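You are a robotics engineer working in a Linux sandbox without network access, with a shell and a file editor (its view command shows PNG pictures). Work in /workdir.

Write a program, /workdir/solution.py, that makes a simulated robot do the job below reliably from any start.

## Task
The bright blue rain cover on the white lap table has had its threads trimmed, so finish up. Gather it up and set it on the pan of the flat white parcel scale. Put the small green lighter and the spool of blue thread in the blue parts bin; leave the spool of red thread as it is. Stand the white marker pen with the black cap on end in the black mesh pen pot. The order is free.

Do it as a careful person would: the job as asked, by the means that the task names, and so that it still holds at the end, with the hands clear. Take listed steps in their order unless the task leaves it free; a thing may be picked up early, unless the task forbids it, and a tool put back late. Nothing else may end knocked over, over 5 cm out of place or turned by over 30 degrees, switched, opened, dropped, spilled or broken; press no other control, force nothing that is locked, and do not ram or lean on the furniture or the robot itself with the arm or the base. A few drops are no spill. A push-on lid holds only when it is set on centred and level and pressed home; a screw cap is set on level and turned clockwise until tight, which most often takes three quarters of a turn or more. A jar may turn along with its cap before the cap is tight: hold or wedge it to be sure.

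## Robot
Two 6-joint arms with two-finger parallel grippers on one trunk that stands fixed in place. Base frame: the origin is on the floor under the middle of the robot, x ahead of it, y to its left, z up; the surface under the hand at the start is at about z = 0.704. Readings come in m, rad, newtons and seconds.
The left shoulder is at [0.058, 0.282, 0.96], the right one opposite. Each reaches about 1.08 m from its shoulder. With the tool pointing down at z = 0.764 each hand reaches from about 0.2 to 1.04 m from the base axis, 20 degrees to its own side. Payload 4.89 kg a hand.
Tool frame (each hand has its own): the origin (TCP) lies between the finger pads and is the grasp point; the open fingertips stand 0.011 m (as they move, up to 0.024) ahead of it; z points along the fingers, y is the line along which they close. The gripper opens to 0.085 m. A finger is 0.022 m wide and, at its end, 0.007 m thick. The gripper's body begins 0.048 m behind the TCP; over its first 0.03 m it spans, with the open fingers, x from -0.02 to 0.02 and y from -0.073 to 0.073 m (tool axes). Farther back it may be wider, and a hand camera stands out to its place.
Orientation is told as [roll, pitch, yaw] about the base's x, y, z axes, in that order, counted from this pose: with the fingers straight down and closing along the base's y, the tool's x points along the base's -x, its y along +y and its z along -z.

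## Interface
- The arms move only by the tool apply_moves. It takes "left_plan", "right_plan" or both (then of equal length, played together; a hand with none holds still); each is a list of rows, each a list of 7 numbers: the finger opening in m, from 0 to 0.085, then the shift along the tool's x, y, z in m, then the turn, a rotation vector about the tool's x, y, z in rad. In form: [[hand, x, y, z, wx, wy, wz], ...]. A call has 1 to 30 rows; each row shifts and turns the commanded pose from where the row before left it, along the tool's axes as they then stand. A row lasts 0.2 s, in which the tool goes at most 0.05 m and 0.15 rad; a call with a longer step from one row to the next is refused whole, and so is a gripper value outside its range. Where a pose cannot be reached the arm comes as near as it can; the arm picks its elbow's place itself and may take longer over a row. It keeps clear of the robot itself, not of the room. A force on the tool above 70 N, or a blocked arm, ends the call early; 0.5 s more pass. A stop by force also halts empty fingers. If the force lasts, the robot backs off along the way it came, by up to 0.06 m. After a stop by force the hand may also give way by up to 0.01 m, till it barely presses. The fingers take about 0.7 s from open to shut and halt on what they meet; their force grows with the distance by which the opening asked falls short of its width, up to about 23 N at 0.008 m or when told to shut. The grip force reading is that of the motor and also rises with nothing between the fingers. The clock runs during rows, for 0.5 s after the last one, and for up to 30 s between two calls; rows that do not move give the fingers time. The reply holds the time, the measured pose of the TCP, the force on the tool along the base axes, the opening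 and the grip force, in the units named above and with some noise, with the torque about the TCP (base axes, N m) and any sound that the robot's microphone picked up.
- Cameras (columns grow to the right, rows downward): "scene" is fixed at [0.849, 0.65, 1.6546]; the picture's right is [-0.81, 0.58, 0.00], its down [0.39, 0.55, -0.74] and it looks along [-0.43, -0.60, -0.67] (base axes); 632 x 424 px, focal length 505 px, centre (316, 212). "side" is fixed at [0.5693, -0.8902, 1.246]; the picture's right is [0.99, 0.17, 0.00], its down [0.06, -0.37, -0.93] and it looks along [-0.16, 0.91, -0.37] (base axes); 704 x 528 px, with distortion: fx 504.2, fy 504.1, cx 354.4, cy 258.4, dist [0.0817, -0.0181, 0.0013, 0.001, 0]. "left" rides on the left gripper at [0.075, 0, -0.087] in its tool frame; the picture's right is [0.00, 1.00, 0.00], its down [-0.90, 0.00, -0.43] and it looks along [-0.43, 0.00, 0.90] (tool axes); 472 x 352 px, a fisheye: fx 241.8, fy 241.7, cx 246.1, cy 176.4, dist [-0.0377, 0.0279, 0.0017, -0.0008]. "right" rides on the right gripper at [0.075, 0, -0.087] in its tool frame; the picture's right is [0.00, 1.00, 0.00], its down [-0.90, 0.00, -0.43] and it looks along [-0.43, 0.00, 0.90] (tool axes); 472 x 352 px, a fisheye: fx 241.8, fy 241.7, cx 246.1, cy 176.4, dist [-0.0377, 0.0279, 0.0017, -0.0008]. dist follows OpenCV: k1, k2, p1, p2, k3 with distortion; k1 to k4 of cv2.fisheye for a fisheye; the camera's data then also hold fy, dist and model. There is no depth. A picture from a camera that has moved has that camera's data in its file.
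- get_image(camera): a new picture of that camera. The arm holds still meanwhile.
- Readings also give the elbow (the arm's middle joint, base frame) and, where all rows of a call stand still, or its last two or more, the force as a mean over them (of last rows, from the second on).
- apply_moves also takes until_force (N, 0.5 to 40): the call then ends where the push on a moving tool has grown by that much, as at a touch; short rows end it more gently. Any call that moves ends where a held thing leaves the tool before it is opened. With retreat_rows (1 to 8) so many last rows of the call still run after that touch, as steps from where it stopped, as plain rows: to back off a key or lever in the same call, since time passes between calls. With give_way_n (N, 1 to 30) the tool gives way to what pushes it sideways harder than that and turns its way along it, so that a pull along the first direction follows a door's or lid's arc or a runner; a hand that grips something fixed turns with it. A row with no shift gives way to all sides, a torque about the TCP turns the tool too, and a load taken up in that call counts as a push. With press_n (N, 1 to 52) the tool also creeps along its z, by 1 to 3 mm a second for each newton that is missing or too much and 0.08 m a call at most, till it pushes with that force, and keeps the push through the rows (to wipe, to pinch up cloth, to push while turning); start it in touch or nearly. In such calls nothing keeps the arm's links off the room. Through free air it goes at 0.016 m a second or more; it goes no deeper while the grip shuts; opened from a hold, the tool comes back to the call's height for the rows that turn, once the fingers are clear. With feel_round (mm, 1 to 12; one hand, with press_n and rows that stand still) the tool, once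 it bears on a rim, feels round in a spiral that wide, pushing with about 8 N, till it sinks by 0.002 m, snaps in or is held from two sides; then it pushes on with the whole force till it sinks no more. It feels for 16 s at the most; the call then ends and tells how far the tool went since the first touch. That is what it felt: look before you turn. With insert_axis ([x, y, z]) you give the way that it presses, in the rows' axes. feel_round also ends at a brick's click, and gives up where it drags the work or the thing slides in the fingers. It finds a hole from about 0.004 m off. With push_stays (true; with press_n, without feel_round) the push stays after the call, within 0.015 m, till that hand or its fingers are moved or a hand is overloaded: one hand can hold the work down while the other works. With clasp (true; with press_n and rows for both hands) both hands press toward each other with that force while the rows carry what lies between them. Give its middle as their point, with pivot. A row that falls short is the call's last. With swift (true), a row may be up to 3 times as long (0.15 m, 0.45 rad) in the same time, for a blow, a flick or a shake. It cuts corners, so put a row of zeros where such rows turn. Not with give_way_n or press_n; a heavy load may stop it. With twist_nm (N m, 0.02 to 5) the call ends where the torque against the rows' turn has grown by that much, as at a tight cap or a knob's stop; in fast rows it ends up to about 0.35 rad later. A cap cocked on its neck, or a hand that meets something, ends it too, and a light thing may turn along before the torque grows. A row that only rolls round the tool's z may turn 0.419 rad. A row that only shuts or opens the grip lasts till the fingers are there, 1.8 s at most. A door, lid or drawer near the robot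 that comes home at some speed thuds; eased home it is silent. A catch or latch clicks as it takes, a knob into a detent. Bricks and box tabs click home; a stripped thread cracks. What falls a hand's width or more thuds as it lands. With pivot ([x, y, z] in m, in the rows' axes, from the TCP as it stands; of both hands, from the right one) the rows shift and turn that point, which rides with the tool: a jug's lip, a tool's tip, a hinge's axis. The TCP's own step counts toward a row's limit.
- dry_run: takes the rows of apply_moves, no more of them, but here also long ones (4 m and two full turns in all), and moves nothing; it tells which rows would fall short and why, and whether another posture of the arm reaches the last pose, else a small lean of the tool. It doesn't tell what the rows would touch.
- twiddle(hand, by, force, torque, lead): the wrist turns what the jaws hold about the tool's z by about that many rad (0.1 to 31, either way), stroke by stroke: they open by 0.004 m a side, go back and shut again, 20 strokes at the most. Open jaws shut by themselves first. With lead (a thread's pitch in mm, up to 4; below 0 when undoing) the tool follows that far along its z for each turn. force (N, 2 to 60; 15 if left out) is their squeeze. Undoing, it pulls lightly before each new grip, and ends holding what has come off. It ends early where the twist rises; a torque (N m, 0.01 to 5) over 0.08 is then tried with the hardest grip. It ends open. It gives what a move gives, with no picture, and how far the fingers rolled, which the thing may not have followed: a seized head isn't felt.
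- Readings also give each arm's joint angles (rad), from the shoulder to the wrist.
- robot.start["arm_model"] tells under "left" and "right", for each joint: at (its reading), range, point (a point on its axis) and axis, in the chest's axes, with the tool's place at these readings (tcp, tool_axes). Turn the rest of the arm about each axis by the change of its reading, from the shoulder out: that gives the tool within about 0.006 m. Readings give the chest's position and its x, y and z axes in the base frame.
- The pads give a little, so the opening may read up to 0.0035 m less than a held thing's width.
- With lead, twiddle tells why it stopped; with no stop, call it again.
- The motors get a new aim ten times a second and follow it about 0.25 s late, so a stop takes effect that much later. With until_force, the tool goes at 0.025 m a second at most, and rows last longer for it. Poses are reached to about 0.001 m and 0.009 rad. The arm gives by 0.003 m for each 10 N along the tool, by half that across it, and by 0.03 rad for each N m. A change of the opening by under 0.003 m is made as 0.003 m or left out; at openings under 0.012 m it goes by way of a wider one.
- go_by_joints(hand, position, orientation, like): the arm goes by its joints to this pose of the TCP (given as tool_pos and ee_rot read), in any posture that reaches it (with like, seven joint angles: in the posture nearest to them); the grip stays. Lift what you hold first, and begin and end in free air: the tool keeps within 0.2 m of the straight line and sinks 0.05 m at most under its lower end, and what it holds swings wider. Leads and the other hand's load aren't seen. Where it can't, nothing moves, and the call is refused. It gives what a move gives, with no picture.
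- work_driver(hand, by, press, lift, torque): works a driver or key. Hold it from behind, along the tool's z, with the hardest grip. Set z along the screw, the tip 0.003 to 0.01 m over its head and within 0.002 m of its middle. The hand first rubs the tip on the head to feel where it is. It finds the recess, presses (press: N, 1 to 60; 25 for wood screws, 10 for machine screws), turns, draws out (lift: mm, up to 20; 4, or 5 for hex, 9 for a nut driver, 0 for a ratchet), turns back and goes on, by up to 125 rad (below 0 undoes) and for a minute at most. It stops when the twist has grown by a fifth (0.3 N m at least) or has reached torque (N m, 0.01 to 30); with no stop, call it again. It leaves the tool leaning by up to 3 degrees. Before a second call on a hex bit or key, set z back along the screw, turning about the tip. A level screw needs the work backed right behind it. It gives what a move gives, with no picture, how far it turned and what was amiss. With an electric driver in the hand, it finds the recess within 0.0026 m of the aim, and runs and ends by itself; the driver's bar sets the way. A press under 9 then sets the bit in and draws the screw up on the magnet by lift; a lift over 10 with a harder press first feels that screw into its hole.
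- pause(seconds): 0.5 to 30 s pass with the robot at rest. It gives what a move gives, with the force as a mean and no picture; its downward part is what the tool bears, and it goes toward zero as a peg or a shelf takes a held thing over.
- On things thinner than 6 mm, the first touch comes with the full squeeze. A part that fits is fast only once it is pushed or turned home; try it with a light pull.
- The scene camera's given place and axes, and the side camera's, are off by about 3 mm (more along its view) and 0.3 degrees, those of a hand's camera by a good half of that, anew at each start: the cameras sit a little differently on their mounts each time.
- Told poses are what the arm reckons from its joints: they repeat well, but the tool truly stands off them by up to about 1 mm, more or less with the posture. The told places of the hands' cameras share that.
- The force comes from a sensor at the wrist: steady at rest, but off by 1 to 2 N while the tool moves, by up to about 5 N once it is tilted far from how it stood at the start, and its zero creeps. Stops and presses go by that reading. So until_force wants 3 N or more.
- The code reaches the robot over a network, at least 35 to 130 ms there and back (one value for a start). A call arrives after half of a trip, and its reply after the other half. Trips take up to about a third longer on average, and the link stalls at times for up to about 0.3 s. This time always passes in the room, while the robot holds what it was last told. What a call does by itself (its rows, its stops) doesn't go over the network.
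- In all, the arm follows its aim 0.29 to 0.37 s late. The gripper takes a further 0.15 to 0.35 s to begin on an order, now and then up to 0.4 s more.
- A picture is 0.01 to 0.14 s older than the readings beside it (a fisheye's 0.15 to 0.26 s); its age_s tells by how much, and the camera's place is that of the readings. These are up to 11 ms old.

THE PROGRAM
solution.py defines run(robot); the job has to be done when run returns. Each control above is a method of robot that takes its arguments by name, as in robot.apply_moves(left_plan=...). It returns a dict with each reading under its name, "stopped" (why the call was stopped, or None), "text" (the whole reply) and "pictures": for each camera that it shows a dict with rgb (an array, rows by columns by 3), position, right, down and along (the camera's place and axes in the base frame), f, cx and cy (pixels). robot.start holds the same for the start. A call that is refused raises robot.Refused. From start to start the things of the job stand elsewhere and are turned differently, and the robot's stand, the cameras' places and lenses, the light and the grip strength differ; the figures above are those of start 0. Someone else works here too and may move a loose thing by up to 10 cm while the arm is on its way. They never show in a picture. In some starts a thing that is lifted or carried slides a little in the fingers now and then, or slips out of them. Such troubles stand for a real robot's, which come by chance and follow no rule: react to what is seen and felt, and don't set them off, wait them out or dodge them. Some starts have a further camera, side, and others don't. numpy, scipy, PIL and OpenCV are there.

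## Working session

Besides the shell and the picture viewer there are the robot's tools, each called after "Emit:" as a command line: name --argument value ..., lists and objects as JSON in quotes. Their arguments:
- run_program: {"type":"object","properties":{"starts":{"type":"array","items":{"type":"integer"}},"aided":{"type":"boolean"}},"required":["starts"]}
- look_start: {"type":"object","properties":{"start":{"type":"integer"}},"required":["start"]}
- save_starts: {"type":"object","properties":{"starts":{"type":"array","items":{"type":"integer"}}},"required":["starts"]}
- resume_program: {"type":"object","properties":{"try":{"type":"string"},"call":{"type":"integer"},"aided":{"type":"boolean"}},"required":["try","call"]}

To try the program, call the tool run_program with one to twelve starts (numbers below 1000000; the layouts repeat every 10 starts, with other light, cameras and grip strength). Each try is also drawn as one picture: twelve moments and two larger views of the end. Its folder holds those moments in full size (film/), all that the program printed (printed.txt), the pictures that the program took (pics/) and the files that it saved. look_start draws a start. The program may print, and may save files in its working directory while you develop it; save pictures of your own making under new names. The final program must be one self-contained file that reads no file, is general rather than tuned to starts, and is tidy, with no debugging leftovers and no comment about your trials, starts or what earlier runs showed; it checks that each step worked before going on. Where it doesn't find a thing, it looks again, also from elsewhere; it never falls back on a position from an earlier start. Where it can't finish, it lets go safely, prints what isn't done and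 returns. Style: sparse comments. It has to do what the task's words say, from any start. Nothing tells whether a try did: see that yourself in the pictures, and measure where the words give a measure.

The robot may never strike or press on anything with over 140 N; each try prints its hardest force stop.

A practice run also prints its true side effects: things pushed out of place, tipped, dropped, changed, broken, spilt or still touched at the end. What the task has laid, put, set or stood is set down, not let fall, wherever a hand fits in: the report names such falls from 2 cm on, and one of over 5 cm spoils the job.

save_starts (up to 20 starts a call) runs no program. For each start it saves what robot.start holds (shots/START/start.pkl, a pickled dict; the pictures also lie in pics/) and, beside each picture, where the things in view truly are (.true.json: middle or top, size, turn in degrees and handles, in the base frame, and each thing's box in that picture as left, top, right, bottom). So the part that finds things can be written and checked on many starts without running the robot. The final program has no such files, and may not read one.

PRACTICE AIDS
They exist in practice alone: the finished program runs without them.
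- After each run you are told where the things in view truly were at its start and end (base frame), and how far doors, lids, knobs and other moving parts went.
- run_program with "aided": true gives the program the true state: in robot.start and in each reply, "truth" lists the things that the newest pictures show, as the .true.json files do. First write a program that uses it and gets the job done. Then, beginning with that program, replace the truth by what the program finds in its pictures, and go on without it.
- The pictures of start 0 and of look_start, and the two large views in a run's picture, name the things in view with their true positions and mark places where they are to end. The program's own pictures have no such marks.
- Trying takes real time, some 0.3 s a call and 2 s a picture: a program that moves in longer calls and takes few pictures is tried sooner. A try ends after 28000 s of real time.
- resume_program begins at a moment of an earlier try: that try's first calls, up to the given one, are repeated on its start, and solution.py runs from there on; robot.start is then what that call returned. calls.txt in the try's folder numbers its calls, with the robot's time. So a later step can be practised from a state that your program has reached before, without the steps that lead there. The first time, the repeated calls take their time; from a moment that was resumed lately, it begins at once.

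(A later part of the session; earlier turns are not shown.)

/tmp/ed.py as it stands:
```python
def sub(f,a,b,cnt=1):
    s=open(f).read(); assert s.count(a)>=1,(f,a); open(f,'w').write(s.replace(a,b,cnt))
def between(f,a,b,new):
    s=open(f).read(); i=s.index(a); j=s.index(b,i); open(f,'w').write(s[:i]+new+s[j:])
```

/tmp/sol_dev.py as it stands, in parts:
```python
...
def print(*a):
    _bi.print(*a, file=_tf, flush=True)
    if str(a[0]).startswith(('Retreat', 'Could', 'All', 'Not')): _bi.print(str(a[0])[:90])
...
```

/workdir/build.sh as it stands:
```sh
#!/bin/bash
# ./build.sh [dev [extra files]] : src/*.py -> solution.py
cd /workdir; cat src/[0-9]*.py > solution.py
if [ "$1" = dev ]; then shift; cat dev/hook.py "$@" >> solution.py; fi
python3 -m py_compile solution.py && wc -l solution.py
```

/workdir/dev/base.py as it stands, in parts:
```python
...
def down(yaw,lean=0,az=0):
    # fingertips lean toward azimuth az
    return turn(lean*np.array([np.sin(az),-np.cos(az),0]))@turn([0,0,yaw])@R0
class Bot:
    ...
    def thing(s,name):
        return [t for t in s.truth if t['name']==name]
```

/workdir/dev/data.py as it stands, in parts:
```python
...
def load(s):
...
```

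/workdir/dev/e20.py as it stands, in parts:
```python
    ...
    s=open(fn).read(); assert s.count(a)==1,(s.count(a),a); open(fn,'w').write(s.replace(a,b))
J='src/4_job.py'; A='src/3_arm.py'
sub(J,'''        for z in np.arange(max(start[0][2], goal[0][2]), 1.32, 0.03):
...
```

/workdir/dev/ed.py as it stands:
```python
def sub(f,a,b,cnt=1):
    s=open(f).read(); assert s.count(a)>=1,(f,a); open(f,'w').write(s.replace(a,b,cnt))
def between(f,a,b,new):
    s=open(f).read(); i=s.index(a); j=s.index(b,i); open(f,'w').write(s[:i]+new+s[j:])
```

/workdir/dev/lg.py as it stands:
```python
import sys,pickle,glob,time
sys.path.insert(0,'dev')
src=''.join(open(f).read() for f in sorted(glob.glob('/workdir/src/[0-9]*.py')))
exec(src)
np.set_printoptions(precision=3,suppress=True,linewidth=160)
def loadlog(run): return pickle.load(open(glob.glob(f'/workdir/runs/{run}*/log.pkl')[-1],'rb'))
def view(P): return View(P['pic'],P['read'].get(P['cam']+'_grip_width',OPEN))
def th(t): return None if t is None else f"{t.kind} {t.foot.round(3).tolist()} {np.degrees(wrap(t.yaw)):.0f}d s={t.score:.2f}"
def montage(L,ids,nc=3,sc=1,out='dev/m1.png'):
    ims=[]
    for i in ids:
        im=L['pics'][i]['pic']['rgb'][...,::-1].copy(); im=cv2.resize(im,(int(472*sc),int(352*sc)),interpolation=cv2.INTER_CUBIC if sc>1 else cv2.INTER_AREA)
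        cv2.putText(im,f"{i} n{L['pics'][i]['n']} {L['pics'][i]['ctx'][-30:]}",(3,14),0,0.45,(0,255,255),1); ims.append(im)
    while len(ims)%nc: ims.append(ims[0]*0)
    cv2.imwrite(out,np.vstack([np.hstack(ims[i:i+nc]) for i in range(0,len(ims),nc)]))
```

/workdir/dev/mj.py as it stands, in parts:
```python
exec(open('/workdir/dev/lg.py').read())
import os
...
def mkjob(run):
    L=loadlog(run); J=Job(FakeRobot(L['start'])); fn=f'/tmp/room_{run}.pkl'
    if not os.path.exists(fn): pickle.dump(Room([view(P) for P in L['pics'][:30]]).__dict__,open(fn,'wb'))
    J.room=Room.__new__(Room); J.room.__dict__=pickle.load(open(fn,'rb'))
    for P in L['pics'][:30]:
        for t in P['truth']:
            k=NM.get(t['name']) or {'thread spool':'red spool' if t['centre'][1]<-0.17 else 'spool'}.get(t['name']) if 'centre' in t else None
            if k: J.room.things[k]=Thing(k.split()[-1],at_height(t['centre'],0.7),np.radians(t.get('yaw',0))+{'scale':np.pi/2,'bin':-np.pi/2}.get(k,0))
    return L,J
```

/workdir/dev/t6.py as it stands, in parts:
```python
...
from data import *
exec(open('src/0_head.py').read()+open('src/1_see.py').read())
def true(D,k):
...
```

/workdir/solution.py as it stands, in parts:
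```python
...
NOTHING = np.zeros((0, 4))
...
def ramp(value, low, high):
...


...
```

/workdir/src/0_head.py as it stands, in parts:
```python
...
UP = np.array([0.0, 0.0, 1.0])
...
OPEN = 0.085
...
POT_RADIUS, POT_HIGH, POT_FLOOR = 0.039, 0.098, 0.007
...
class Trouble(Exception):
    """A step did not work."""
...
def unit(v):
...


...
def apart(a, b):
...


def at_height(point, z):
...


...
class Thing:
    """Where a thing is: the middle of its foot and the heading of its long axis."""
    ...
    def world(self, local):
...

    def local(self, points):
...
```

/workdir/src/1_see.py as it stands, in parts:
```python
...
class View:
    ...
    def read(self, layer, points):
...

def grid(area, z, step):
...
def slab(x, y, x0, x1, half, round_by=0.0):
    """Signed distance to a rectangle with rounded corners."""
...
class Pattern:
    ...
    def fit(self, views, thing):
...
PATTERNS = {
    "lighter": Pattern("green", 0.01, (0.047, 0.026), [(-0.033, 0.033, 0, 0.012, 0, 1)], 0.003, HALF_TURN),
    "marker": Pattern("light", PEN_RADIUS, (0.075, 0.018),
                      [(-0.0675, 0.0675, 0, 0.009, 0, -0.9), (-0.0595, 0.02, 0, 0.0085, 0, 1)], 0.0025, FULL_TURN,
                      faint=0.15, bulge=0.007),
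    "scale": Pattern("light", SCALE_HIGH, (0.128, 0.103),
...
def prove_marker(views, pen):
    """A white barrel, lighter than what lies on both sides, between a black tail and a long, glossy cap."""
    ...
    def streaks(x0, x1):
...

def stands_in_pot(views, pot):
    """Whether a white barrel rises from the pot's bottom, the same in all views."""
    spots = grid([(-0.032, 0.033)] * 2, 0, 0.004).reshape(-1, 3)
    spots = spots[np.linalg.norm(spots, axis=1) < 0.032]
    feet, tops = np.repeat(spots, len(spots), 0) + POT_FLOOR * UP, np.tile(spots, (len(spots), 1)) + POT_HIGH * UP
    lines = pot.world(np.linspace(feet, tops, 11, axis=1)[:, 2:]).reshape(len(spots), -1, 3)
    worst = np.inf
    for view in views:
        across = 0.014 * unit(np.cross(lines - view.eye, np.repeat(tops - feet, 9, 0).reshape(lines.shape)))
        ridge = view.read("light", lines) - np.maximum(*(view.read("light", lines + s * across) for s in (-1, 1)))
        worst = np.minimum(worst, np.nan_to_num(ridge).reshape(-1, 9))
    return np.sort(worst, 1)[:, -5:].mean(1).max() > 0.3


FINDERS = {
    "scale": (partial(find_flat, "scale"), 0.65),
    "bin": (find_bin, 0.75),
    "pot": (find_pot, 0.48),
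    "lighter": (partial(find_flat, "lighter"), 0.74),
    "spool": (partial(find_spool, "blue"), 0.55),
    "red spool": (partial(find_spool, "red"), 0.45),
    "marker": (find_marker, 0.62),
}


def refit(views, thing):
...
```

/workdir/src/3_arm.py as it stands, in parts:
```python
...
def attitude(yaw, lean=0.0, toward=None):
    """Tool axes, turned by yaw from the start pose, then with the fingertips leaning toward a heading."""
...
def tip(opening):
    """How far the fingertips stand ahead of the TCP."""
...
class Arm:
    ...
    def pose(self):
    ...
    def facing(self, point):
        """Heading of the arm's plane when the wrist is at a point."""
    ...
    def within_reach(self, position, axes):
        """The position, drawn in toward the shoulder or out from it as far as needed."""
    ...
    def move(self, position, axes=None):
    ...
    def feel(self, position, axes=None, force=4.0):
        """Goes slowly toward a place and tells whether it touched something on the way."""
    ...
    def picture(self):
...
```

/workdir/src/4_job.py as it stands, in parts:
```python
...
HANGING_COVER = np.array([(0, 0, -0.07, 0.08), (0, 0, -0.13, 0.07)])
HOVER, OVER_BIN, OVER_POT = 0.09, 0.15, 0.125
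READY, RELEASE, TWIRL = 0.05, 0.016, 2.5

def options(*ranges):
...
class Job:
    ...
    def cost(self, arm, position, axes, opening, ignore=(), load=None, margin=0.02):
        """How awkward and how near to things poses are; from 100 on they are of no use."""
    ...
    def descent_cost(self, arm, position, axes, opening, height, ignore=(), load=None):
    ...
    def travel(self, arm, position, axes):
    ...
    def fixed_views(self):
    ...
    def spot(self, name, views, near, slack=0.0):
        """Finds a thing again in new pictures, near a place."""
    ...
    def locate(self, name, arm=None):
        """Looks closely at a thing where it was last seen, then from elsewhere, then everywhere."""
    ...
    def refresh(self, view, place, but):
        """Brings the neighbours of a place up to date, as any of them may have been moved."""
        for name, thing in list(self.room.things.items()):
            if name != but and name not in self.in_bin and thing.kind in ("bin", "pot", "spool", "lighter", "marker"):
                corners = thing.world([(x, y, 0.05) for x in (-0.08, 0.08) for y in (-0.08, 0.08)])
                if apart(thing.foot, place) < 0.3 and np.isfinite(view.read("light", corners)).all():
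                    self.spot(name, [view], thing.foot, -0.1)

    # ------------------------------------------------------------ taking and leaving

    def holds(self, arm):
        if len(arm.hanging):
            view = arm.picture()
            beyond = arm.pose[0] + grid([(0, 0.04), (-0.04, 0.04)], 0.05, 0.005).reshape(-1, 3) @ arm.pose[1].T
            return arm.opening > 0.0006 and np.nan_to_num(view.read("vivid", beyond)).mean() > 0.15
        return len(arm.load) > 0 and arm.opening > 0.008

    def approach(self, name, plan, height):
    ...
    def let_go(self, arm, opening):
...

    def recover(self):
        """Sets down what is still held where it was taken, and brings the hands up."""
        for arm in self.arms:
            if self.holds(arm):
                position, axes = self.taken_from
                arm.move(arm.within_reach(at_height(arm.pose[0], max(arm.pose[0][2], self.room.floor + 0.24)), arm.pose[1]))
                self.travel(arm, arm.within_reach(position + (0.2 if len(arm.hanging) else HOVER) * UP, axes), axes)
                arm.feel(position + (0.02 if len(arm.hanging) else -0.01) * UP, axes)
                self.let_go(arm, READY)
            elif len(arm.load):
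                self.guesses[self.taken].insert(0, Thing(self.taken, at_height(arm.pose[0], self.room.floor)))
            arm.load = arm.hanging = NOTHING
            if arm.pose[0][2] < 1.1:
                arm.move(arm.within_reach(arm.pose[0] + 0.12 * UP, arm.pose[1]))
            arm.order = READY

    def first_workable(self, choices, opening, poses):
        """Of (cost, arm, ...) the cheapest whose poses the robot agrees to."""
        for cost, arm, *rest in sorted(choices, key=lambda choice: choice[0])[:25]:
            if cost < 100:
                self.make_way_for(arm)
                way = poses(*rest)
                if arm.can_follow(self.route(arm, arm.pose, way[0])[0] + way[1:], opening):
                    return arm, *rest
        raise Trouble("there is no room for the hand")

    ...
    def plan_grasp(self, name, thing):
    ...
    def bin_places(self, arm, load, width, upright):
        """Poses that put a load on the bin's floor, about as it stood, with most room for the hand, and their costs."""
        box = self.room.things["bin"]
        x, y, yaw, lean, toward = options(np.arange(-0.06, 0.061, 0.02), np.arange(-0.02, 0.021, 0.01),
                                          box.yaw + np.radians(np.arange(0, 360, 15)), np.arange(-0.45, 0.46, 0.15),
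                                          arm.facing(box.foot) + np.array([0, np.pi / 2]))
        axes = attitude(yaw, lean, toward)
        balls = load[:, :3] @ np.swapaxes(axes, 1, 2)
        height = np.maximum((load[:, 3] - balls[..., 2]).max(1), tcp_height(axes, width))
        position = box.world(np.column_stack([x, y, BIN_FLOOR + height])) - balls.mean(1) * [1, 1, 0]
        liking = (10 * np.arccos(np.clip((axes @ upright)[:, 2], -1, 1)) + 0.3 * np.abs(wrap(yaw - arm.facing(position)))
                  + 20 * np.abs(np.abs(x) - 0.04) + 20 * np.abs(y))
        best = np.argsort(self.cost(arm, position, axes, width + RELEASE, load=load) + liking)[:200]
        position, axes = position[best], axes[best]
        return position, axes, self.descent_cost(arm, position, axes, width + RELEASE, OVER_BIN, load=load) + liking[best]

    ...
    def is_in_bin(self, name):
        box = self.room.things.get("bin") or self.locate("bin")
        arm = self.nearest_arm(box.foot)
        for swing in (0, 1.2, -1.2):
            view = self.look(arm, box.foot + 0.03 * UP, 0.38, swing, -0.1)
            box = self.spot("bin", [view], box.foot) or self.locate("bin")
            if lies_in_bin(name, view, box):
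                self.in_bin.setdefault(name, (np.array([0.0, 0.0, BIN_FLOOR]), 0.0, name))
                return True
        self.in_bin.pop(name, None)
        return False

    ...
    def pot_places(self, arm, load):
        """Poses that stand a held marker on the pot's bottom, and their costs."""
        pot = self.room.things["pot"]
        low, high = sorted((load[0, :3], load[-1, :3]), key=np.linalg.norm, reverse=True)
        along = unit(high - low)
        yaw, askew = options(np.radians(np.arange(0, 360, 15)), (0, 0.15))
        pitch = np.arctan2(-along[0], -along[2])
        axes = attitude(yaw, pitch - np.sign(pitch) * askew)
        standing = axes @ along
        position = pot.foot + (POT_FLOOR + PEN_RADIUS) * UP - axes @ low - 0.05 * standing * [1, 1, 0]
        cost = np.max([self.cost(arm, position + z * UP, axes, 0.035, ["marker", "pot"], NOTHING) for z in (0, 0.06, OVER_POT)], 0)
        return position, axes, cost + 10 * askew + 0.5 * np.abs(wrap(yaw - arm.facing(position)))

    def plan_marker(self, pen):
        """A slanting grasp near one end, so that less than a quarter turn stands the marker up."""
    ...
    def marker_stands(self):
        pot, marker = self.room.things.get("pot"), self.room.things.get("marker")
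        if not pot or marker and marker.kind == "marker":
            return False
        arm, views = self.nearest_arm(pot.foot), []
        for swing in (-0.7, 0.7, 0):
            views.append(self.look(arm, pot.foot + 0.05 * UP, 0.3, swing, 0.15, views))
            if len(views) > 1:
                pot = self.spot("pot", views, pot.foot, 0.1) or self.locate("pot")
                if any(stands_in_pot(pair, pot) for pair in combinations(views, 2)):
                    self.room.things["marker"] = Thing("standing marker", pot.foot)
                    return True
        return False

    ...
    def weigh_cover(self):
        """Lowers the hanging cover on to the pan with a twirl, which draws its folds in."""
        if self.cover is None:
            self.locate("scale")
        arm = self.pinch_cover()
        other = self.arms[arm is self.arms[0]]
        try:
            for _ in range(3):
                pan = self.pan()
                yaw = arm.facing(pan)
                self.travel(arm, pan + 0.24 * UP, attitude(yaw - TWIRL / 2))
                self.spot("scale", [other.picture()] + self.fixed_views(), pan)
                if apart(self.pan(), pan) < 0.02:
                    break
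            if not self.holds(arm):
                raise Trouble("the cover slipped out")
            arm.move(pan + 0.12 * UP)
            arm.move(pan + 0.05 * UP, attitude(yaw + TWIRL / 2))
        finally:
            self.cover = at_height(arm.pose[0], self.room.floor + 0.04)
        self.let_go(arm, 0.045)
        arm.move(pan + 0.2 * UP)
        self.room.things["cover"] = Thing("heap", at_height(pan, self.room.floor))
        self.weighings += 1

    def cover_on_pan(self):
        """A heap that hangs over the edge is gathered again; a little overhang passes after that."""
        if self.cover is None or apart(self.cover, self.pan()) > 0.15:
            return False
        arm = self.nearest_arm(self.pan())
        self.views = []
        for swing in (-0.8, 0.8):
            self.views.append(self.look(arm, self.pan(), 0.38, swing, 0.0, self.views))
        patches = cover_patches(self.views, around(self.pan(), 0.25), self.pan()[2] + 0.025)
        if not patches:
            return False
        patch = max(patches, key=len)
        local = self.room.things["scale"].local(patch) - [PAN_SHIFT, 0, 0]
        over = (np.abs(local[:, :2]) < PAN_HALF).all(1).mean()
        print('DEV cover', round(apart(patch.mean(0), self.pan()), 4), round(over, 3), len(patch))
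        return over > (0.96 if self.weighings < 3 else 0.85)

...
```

```bash
cd /workdir; python - <<'E'
import sys; sys.path.insert(0,'dev')
from ed import sub, between
J='src/4_job.py'
between('src/1_see.py',"def stands_in_pot","FINDERS = {",'''def stands_in_pot(views, pot):
    """Whether a white barrel with a black upper end rises from the pot's bottom, the same in all views."""
    spots = grid([(-0.032, 0.033)] * 2, 0, 0.004).reshape(-1, 3)
    spots = spots[np.linalg.norm(spots, axis=1) < 0.032]
    feet = spots[:, None, None] + POT_FLOOR * UP
    along = unit(spots[:, None] + POT_HIGH * UP - feet)

    def light(view, stretch, offsets):
        lines = pot.foot + feet + np.arange(*stretch, 0.005)[:, None] * along
        across = unit(np.cross(lines - view.eye, along))
        values = [view.read("light", (lines + y * across).reshape(len(spots), -1, 3)) for y in offsets]
        return np.reshape(values, (len(offsets), len(spots) ** 2, -1))

    def proof(view, barrel, end):
        white = light(view, barrel, (-0.004, 0, 0.004)).min(0)
        ridge = white - light(view, barrel, (-0.0125, 0.0125)).max(0)
        black = light(view, end, (-0.004, 0, 0.004)).max(0).mean(1)
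        ridge, white = (np.sort(np.nan_to_num(values), 1)[:, -6:].mean(1) for values in (ridge, white))
        return np.nan_to_num(np.minimum(ridge, (white - black) / 2))

    cap_up, cap_down = ((0.02, 0.076), (0.1, 0.131)), ((0.055, 0.111), (0.13, 0.136))
    return any(np.min([proof(view, *way) for view in views], 0).max() > 0.16 for way in (cap_up, cap_down))


''')
sub(J,'''        pot, marker = self.room.things.get("pot"), self.room.things.get("marker")
        if not pot or marker and marker.kind == "marker":
            return False
        arm, views =''','''        if not self.may_be_in("marker", "pot", 0.1):
            return False
        pot = self.room.things["pot"]
        arm, views =''')
sub(J,'''        box = self.room.things.get("bin") or self.locate("bin")
''','''        if not self.may_be_in(name, "bin", 0.25):
            return False
        box = self.room.things["bin"]
''')
sub(J,'''    # ------------------------------------------------------------ taking and leaving
''','''    def may_be_in(self, name, holder, radius):
        """Whether a thing was last seen or lost near a holder."""
        things = self.room.things
        last = [things[name]] if name in things else self.guesses[name][:1]
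        return holder in things and all(apart(thing.foot, things[holder].foot) < radius for thing in last)

    # ------------------------------------------------------------ taking and leaving
''')
E
cat > dev/t22.py <<'E'
exec(open('/workdir/dev/mj.py').read())
D=pickle.load(open('/tmp/pot.pkl','rb')); bad=[]
for nm,full,c,g in D:
    V=[view(P) for P in g][:3]; pot=Thing('pot',at_height(c,0.7))
    r=any(stands_in_pot(p,pot) for p in combinations(V,2) if full or np.linalg.norm(p[0].eye-p[1].eye)>0.06)
    if r!=full: bad.append((nm,full))
print(len(D),'wrong',bad)
for s in range(120,130):
    L,J=mkjob(f'012_start{s}'); pen=J.room.things['marker']
    def fw(ch,o,poses):
        for e in (1,-1):
            c=min((c for c in ch if e*pen.local(c[2])[0]>0),key=lambda c:c[0],default=None)
            print(' | none' if c is None else f" | {c[0]:.1f} {c[1].name[0]} tilt {np.arccos(-c[3][2,2]):.2f}",end='')
        return ch[0][1:]
    J.first_workable=fw; print(s,end=''); J.plan_marker(pen); print()
E
python dev/t22.py
```

```text
69 wrong []
120 | 6.5 l tilt 0.20 | 5.1 l tilt 0.35
121 | 6.7 l tilt 0.20 | 3.8 r tilt 0.50
122 | 8.9 r tilt 0.65 | 16.2 l tilt 0.20
123 | 5.7 l tilt 0.20 | 5.5 l tilt 0.35
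124 | 17.5 l tilt 0.20 | 4.3 l tilt 0.65
125 | 2.8 l tilt 0.65 | 19.8 l tilt 0.80
126 | 3.8 l tilt 0.35 | 10.6 l tilt 0.65
127 | 2.5 l tilt 0.65 | 6.9 l tilt 0.50
128 | 35.9 r tilt 0.20 | 8.4 l tilt 0.20
129 | none | 4.0 l tilt 0.65
```

```bash
cd /workdir; python - <<'E'
import sys; sys.path.insert(0,'dev')
from ed import sub, between
J='src/4_job.py'
between(J,"    def recover(self):","    def first_workable",'''    def set_down(self, arm):
        """Lowers what is held to where it was taken, or else straight down."""
        position, axes = self.taken_from
        try:
            arm.move(arm.within_reach(at_height(arm.pose[0], max(arm.pose[0][2], self.room.floor + 0.24)), arm.pose[1]))
            self.travel(arm, arm.within_reach(position + (0.2 if len(arm.hanging) else HOVER) * UP, axes), axes)
        except Trouble:
            position, axes = at_height(arm.pose[0], self.room.floor + 0.02), arm.pose[1]
        if self.holds(arm):
            arm.feel(position + (0.02 if len(arm.hanging) else -0.01) * UP, axes)

    def recover(self):
        """Empties the hands, notes where to look for what they had, and brings them up."""
        for arm in self.arms:
            if self.holds(arm):
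                self.set_down(arm)
            if len(arm.hanging):
                self.cover = arm.pose[0]
            if len(arm.load):
                self.guesses[self.taken].insert(0, Thing(self.taken, at_height(arm.pose[0], self.room.floor)))
            self.let_go(arm, min(arm.opening + RELEASE, OPEN))
            if arm.pose[0][2] < 1.1:
                arm.move(arm.within_reach(arm.pose[0] + 0.12 * UP, arm.pose[1]))
            arm.order = READY

''')
between(J,"        other = self.arms[arm is self.arms[0]]","    def cover_on_pan",'''        other = self.arms[arm is self.arms[0]]
        for _ in range(3):
            pan = self.pan()
            yaw = arm.facing(pan)
            self.travel(arm, pan + 0.24 * UP, attitude(yaw - TWIRL / 2))
            self.spot("scale", [other.picture()] + self.fixed_views(), pan)
            if apart(self.pan(), pan) < 0.02:
                break
        if not self.holds(arm):
            raise Trouble("the cover slipped out")
        arm.move(pan + 0.12 * UP)
        arm.move(pan + 0.05 * UP, attitude(yaw + TWIRL / 2))
        self.let_go(arm, 0.045)
        self.room.things["cover"] = Thing("heap", at_height(pan, self.room.floor))
        self.cover, self.weighings = pan, self.weighings + 1
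        arm.move(pan + 0.2 * UP)

''')
sub(J,"        print('DEV cover', round(apart(patch.mean(0), self.pan()), 4), round(over, 3), len(patch))\n","")
E
cat > dev/t23.py <<'E'
exec(open('/workdir/dev/mj.py').read())
Js=[mkjob(f'012_start{s}')[1] for s in range(120,130)]
for k in ('marker','pot','lighter','spool','bin','red spool'):
    print(k,[J.room.things['scale'].local(J.room.things[k].foot)[:2].round(2).tolist() for J in Js])
print([ (J.room.things['scale'].foot[:2].round(2).tolist(), round(np.degrees(J.room.things['scale'].yaw))) for J in Js])
E
python dev/t23.py
```

```text
Traceback (most recent call last):
  File "/workdir/dev/t23.py", line 4, in <module>
    print(k,[J.room.things['scale'].local(J.room.things[k].foot)[:2].round(2).tolist() for J in Js])
             ~~~~~~~~~~~~~^^^^^^^^^
KeyError: 'scale'
```

```bash
cd /workdir; python - <<'E'
s=open('dev/mj.py').read()
s=s.replace("    for P in L['pics'][:30]:\n        for t in P['truth']:","    for P in [{'truth':[L['truth']['parcel scale']]}]+L['pics'][:30]:\n        for t in P['truth']:")
open('dev/mj.py','w').write(s)
E
python dev/t23.py
```

```text
marker [[0.07, -0.15], [0.01, -0.28], [-0.03, -0.17], [0.08, -0.14], [-0.02, -0.21], [-0.09, -0.2], [0.01, -0.16], [-0.07, -0.37], [0.05, -0.26], [-0.01, -0.24]]
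pot [[-0.01, -0.28], [-0.1, -0.38], [-0.04, -0.31], [-0.06, -0.45], [0.09, -0.32], [0.02, -0.26], [-0.04, -0.26], [0.08, -0.24], [-0.1, -0.26], [-0.08, -0.34]]
lighter [[0.05, 0.18], [-0.07, 0.2], [-0.06, 0.22], [-0.07, 0.22], [-0.01, 0.24], [-0.12, 0.17], [0.05, 0.29], [0.12, 0.19], [-0.1, 0.17], [-0.06, 0.24]]
spool [[-0.08, 0.12], [0.12, 0.36], [0.01, 0.18], [0.08, 0.24], [-0.11, 0.32], [-0.11, 0.24], [0.05, 0.15], [-0.09, 0.31], [0.11, 0.13], [0.04, 0.14]]
bin [[-0.05, 0.37], [-0.04, 0.42], [-0.03, 0.41], [-0.03, 0.42], [0.06, 0.44], [-0.03, 0.44], [0.01, 0.47], [0.01, 0.47], [0.04, 0.43], [0.0, 0.39]]Traceback (most recent call last):
  File "/workdir/dev/t23.py", line 4, in <module>
    print(k,[J.room.things['scale'].local(J.room.things[k].foot)[:2].round(2).tolist() for J in Js])
                                          ~~~~~~~~~~~~~^^^
KeyError: 'red spool'
```

```bash
cd /workdir; cat > dev/t24.py <<'E'
exec(open('/workdir/dev/mj.py').read())
from multiprocessing import Pool
RG={'bin':((-0.06,0.07),(0.36,0.48)),'pot':((-0.11,0.1),(-0.46,-0.23)),'marker':((-0.1,0.1),(-0.38,-0.13)),'lighter':((-0.13,0.13),(0.15,0.3)),'spool':((-0.12,0.13),(0.12,0.37))}
FOOT={'bin':(0.117,0.075,0),'pot':(0.04,0.04,0.04),'marker':(0.0675,0.009,0),'lighter':(0.04,0.012,0),'spool':(0.014,0.014,0.014),'scale':(0.11,0.085,0.02),'bottle':(0.033,0.033,0.033)}
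def outline(t):
    a,b,r=FOOT[t.kind]; g=grid([(-a,a+1e-6),(-b,b+1e-6)],0,0.004).reshape(-1,3); return t.world(g[slab(g[:,0],g[:,1],-a,a,b,r)<=0.001])
def gap(t,u):
    a,b,r=FOOT[u.kind]; l=u.local(outline(t)); return slab(l[:,0],l[:,1],-a,a,b,r).min()
def true_gaps(s):
    J=mkjob(f'012_start{s}')[1]; T=J.room.things
    return [round(min(gap(T[k],T[o]) for o in T if o!=k),3) for k in ('marker','lighter','spool')]
def one(arg):
    s,seed=arg; rng=np.random.default_rng(seed); L,J=mkjob(f'012_start{s}'); sc=J.room.things['scale']
    while True:
        T={'scale':sc,'red spool':Thing('spool',sc.world([0.03,-0.44,0])),'b':Thing('bottle',sc.world([0.188,-0.428,0]))}
        for k,(X,Y) in RG.items():
            for _ in range(50):
                t=Thing(k,sc.world([rng.uniform(*X),rng.uniform(*Y),0]),rng.uniform(-3.14,3.14)*(k not in('pot','spool')))
                if all(gap(t,u)>0.025 for u in T.values()): T[k]=t; break
        if len(T)==8: break
    del T['b']; J.room.things=T; out=[]
    def fw(ch,o,poses):
        if not ch: raise Trouble()
        J.last=min(ch,key=lambda c:c[0]); return J.last[1:]
    J.first_workable=fw
    for n in ('lighter','spool','marker'):
        try:
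            J.plan_marker(T[n]) if n=='marker' else J.plan_grasp(n,T[n]); out.append(round(J.last[0]))
        except Trouble: out.append(999)
    return s,seed,out,{k:(t.foot[:2].round(2).tolist(),round(np.degrees(t.yaw))) for k,t in T.items() if k in RG}
if __name__=='__main__':
    print([true_gaps(s) for s in range(120,130)])
    with Pool(4) as p: R=p.map(one,[(s,100*s+i) for s in (120,122,124,127,128) for i in range(20)])
    C=np.array([r[2] for r in R]); print(np.percentile(C,[50,80,90,95,100],axis=0).T, (C>=100).sum(0))
    for r in R:
        if max(r[2])>=60: print(r[0],r[1],r[2],{k:v for k,v in r[3].items() if k in (('marker','pot') if r[2][2]>=60 else ('bin','lighter','spool'))})
E
nproc; time python dev/t24.py
```

```text
2
[[np.float64(0.027), np.float64(0.056), np.float64(0.016)], [np.float64(0.052), np.float64(0.055), np.float64(0.068)], [np.float64(0.023), np.float64(0.031), np.float64(0.031)], [np.float64(0.043), np.float64(0.055), np.float64(0.097)], [np.float64(0.053), np.float64(0.028), np.float64(0.084)], [np.float64(0.051), np.float64(0.025), np.float64(0.025)], [np.float64(0.051), np.float64(0.046), np.float64(0.053)], [np.float64(0.148), np.float64(0.068), np.float64(0.081)], [np.float64(0.047), np.float64(0.065), np.float64(0.032)], [np.float64(0.029), np.float64(0.048), np.float64(0.044)]]
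[[11.   12.   14.   16.05 20.  ]
 [11.   12.   13.   13.   18.  ]
 [ 4.    8.    9.1  10.   14.  ]] [0 0 0]
real	1m28.023s
user	2m47.612s
sys	0m6.035s
```

```bash
cd /workdir; ./build.sh; python -m pyflakes solution.py 2>&1 | head; python - <<'E'
import ast,re
s=open('solution.py').read(); t=ast.parse(s)
names=[n.name for n in ast.walk(t) if isinstance(n,(ast.FunctionDef,ast.ClassDef))]
for n in t.body:
    if isinstance(n,ast.Assign):
        names+=[x.id for x in ast.walk(n.targets[0]) if isinstance(x,ast.Name)]
print([n for n in names if len(re.findall(r'\b'+n+r'\b',s))<2], max(map(len,s.splitlines())))
print([i+1 for i,l in enumerate(s.splitlines()) if len(l)>125])
E
grep -n 'print(\|open(' solution.py; sed -n '/^class Job/,/def cost/p;/all of it/,$p' solution.py
```

```text
1355 solution.py
python3.13: No module named pyflakes
['run'] 135
[416, 820, 951, 1068, 1072, 1158]
1322:            print(f"Retreating: {trouble}")
1327:            print(f"Could not retreat: {trouble}")
1355:    print("Not done: " + ", ".join(left) if left else "All done.")
class Job:
    def __init__(self, robot):
        self.robot = robot
        self.arms = [Arm(robot, name) for name in HANDS]
        self.room, self.views, self.guesses, self.setbacks, self.weighings = None, [], {}, 0, 0
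        self.taken, self.taken_from, self.cover, self.in_bin = None, None, None, {}

    # ------------------------------------------------------------ getting about

    def cost(self, arm, position, axes, opening, ignore=(), load=None, margin=0.02):
    # ------------------------------------------------------------ all of it

    def attempt(self, step):
        """Tells whether a step or a check went through; after a trouble the hands retreat."""
        try:
            return step() in (None, True)
        except (Trouble, self.robot.Refused) as trouble:
            print(f"Retreating: {trouble}")
            self.setbacks += 1
        try:
            self.recover()
        except (Trouble, self.robot.Refused) as trouble:
            print(f"Could not retreat: {trouble}")
        return False

    def work(self):
        steps = {
            "lighter in the bin": (partial(self.put_in_bin, "lighter"), partial(self.is_in_bin, "lighter")),
            "blue spool in the bin": (partial(self.put_in_bin, "spool"), partial(self.is_in_bin, "spool")),
            "marker in the pen pot": (self.stand_marker, self.marker_stands),
            "rain cover on the scale": (self.weigh_cover, self.cover_on_pan),
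        }
        left = list(steps)
        if not any(self.attempt(self.survey) for _ in range(3)):
            return left
        for _ in range(3):
            for name in list(left):
                do, check = steps[name]
                for _ in range(3):
                    self.attempt(do)
                    if self.attempt(check):
                        left.remove(name)
                        break
        for arm in self.arms:
            self.attempt(partial(self.park, arm))
        return left


def run(robot):
    left = Job(robot).work()
    print("Not done: " + ", ".join(left) if left else "All done.")
```

```bash
cd /workdir; python - <<'E'
import sys; sys.path.insert(0,'dev')
from ed import sub, between
J='src/4_job.py'
sub(J,"            self.let_go(arm, min(arm.opening + RELEASE, OPEN))\n","            if arm.order == 0:\n                self.let_go(arm, AJAR)\n")
sub(J,"self.let_go(arm, 0.045)","self.let_go(arm, AJAR)")
sub(J,"READY, RELEASE, TWIRL = 0.05, 0.016, 2.5","READY, AJAR, RELEASE, TWIRL = 0.05, 0.045, 0.016, 2.5")
E
./build.sh; awk 'length>121{print FNR": "$0}' solution.py
```

```text
1356 solution.py
416:     pen.score *= (0.6 + 0.4 * proof * (tail > 0)) * (0.82 + 0.18 * ramp(streaks(0.032, 0.06) - streaks(-0.1, -0.072), -0.3, 0.3))
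425:         worse, pen = sorted((prove_marker(views, PATTERNS["marker"].fit(views, way)) for way in ways), key=lambda t: t.score)
619:     balls += [(0.08, 0, -0.097, 0.023), (0.052, 0, -0.112, 0.009), (-0.042, 0, -0.092, 0.019), (-0.042, 0, -0.108, 0.019)]
621:         balls += [(x, s * (opening / 2 + 0.004), tip(opening) - z, 0.005) for x in (-0.007, 0.007) for z in (0.005, 0.02)]
687:         return np.concatenate(centres, -2), np.concatenate([np.full(links.shape[-2], 0.06), local[:, 3], self.hanging[:, 3]])
717:         longest = max(np.linalg.norm(rough[:, 1:4], axis=1).max() / step, np.linalg.norm(rough[:, 4:], axis=1).max() / 0.14)
820:             routes.append([(arm.within_reach(at_height(p, z), axes), axes) for p, axes in (start, goal) if z > p[2]] + [goal])
951:                     thing = self.spot(name, views[-1:], place.foot) or self.spot(name, views, place.foot, 0.1 * (len(views) > 2))
1069:             turned, along, pitch, roll = options(np.radians(np.arange(0, 360, 15)), [0], [-0.3, -0.15, 0, 0.15, 0.3], [-0.15, 0, 0.15])
1073:             flip, skew, along, pitch, roll = options((0, np.pi), (-0.3, 0, 0.3), shifts, [-0.4, -0.2, 0, 0.2, 0.4], [-0.15, 0, 0.15])
1102:         return position, axes, self.descent_cost(arm, position, axes, width + RELEASE, OVER_BIN, load=load) + liking[best]
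1159:         cost = np.max([self.cost(arm, position + z * UP, axes, 0.035, ["marker", "pot"], NOTHING) for z in (0, 0.06, OVER_POT)], 0)
1171:             cost = self.descent_cost(arm, position, axes, READY, HOVER, ["marker"]) + liking + 3 * apart(pen.foot, arm.base)
1223:             heights = np.arange(self.room.floor + 0.04, self.room.shelf + 0.04, 0.02) if len(views) > 1 else [self.cover[2]]
```

```bash
cd /workdir; python - <<'E'
import sys; sys.path.insert(0,'dev')
from ed import sub, between
J='src/4_job.py'; S='src/1_see.py'; A='src/3_arm.py'
sub(S,"    pen.score *= (0.6 + 0.4 * proof * (tail > 0)) * (0.82 + 0.18 * ramp(streaks(0.032, 0.06) - streaks(-0.1, -0.072), -0.3, 0.3))\n",
"    gloss = ramp(streaks(0.032, 0.06) - streaks(-0.1, -0.072), -0.3, 0.3)\n    pen.score *= (0.6 + 0.4 * proof * (tail > 0)) * (0.82 + 0.18 * gloss)\n")
sub(S,'''        worse, pen = sorted((prove_marker(views, PATTERNS["marker"].fit(views, way)) for way in ways), key=lambda t: t.score)''',
'''        worse, pen = sorted((prove_marker(views, refit(views, way)) for way in ways), key=lambda t: t.score)''')
sub(A,"    balls += [(0.08, 0, -0.097, 0.023), (0.052, 0, -0.112, 0.009), (-0.042, 0, -0.092, 0.019), (-0.042, 0, -0.108, 0.019)]\n",
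"    balls += [(0.08, 0, -0.097, 0.023), (0.052, 0, -0.112, 0.009)] + [(-0.042, 0, z, 0.019) for z in (-0.092, -0.108)]\n")
sub(A,"        balls += [(x, s * (opening / 2 + 0.004), tip(opening) - z, 0.005) for x in (-0.007, 0.007) for z in (0.005, 0.02)]\n",
"        balls += [(x, s * (opening / 2 + 0.004), tip(opening) - z, 0.005)\n                  for x in (-0.007, 0.007) for z in (0.005, 0.02)]\n")
sub(A,"        return np.concatenate(centres, -2), np.concatenate([np.full(links.shape[-2], 0.06), local[:, 3], self.hanging[:, 3]])\n",
"        radii = np.concatenate([np.full(links.shape[-2], 0.06), local[:, 3], self.hanging[:, 3]])\n        return np.concatenate(centres, -2), radii\n")
sub(A,"        longest = max(np.linalg.norm(rough[:, 1:4], axis=1).max() / step, np.linalg.norm(rough[:, 4:], axis=1).max() / 0.14)\n",
"        longest = max(np.linalg.norm(rough[:, 1:4], axis=1).max() / step,\n                      np.linalg.norm(rough[:, 4:], axis=1).max() / 0.14)\n")
sub(J,"            routes.append([(arm.within_reach(at_height(p, z), axes), axes) for p, axes in (start, goal) if z > p[2]] + [goal])\n",
"            over = [(arm.within_reach(at_height(p, z), axes), axes) for p, axes in (start, goal) if z > p[2]]\n            routes.append(over + [goal])\n")
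sub(J,"                    thing = self.spot(name, views[-1:], place.foot) or self.spot(name, views, place.foot, 0.1 * (len(views) > 2))\n",
"                    thing = (self.spot(name, views[-1:], place.foot)\n                             or self.spot(name, views, place.foot, 0.1 * (len(views) > 2)))\n")
sub(J,"            turned, along, pitch, roll = options(np.radians(np.arange(0, 360, 15)), [0], [-0.3, -0.15, 0, 0.15, 0.3], [-0.15, 0, 0.15])\n",
"            turned, along, pitch, roll = options(ALL_ROUND, [0], (-0.3, -0.15, 0, 0.15, 0.3), (-0.15, 0, 0.15))\n")
sub(J,"            flip, skew, along, pitch, roll = options((0, np.pi), (-0.3, 0, 0.3), shifts, [-0.4, -0.2, 0, 0.2, 0.4], [-0.15, 0, 0.15])\n",
"            flip, skew, along, pitch, roll = options((0, np.pi), (-0.3, 0, 0.3), shifts,\n                                                     (-0.4, -0.2, 0, 0.2, 0.4), (-0.15, 0, 0.15))\n")
sub(J,"box.yaw + np.radians(np.arange(0, 360, 15))","box.yaw + ALL_ROUND")
sub(J,"options(np.radians(np.arange(0, 360, 15)), (0, 0.15))","options(ALL_ROUND, (0, 0.15))")
sub(J,"HOVER, OVER_BIN, OVER_POT =","ALL_ROUND = np.radians(np.arange(0, 360, 15))\nHOVER, OVER_BIN, OVER_POT =")
sub(J,"        return position, axes, self.descent_cost(arm, position, axes, width + RELEASE, OVER_BIN, load=load) + liking[best]\n",
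"        cost = self.descent_cost(arm, position, axes, width + RELEASE, OVER_BIN, load=load)\n        return position, axes, cost + liking[best]\n")
sub(J,'''        cost = np.max([self.cost(arm, position + z * UP, axes, 0.035, ["marker", "pot"], NOTHING) for z in (0, 0.06, OVER_POT)], 0)\n''',
'''        cost = self.descent_cost(arm, position, axes, 0.035, OVER_POT, ["marker", "pot"], NOTHING)\n''')
sub(J,'''            cost = self.descent_cost(arm, position, axes, READY, HOVER, ["marker"]) + liking + 3 * apart(pen.foot, arm.base)\n''',
'''            cost = self.descent_cost(arm, position, axes, READY, HOVER, ["marker"])\n            cost += liking + 3 * apart(pen.foot, arm.base)\n''')
sub(J,'''            heights = np.arange(self.room.floor + 0.04, self.room.shelf + 0.04, 0.02) if len(views) > 1 else [self.cover[2]]\n''',
'''            heights = np.arange(self.room.floor, self.room.shelf, 0.02) + 0.04 if len(views) > 1 else [self.cover[2]]\n''')
E
./build.sh; python dev/t22.py | head -4; python dev/t12.py 2>&1 | tail -3 | cut -c1-200; cp solution.py /tmp/final_v1.py
```

```text
1366 solution.py
69 wrong []
120 | 6.5 l tilt 0.20 | 19.8 l tilt 0.35
121 | 6.7 l tilt 0.20 | 3.8 r tilt 0.50
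122 | 11.9 r tilt 0.65 | 16.2 l tilt 0.20
111 wrong 0 true [0.653 0.666 0.805] other [0.377 0.598 0.723]
err [[-4.423 -2.84  -0.447  2.054  4.267]
 [-1.75  -0.389  1.147  5.026  6.566]]
```

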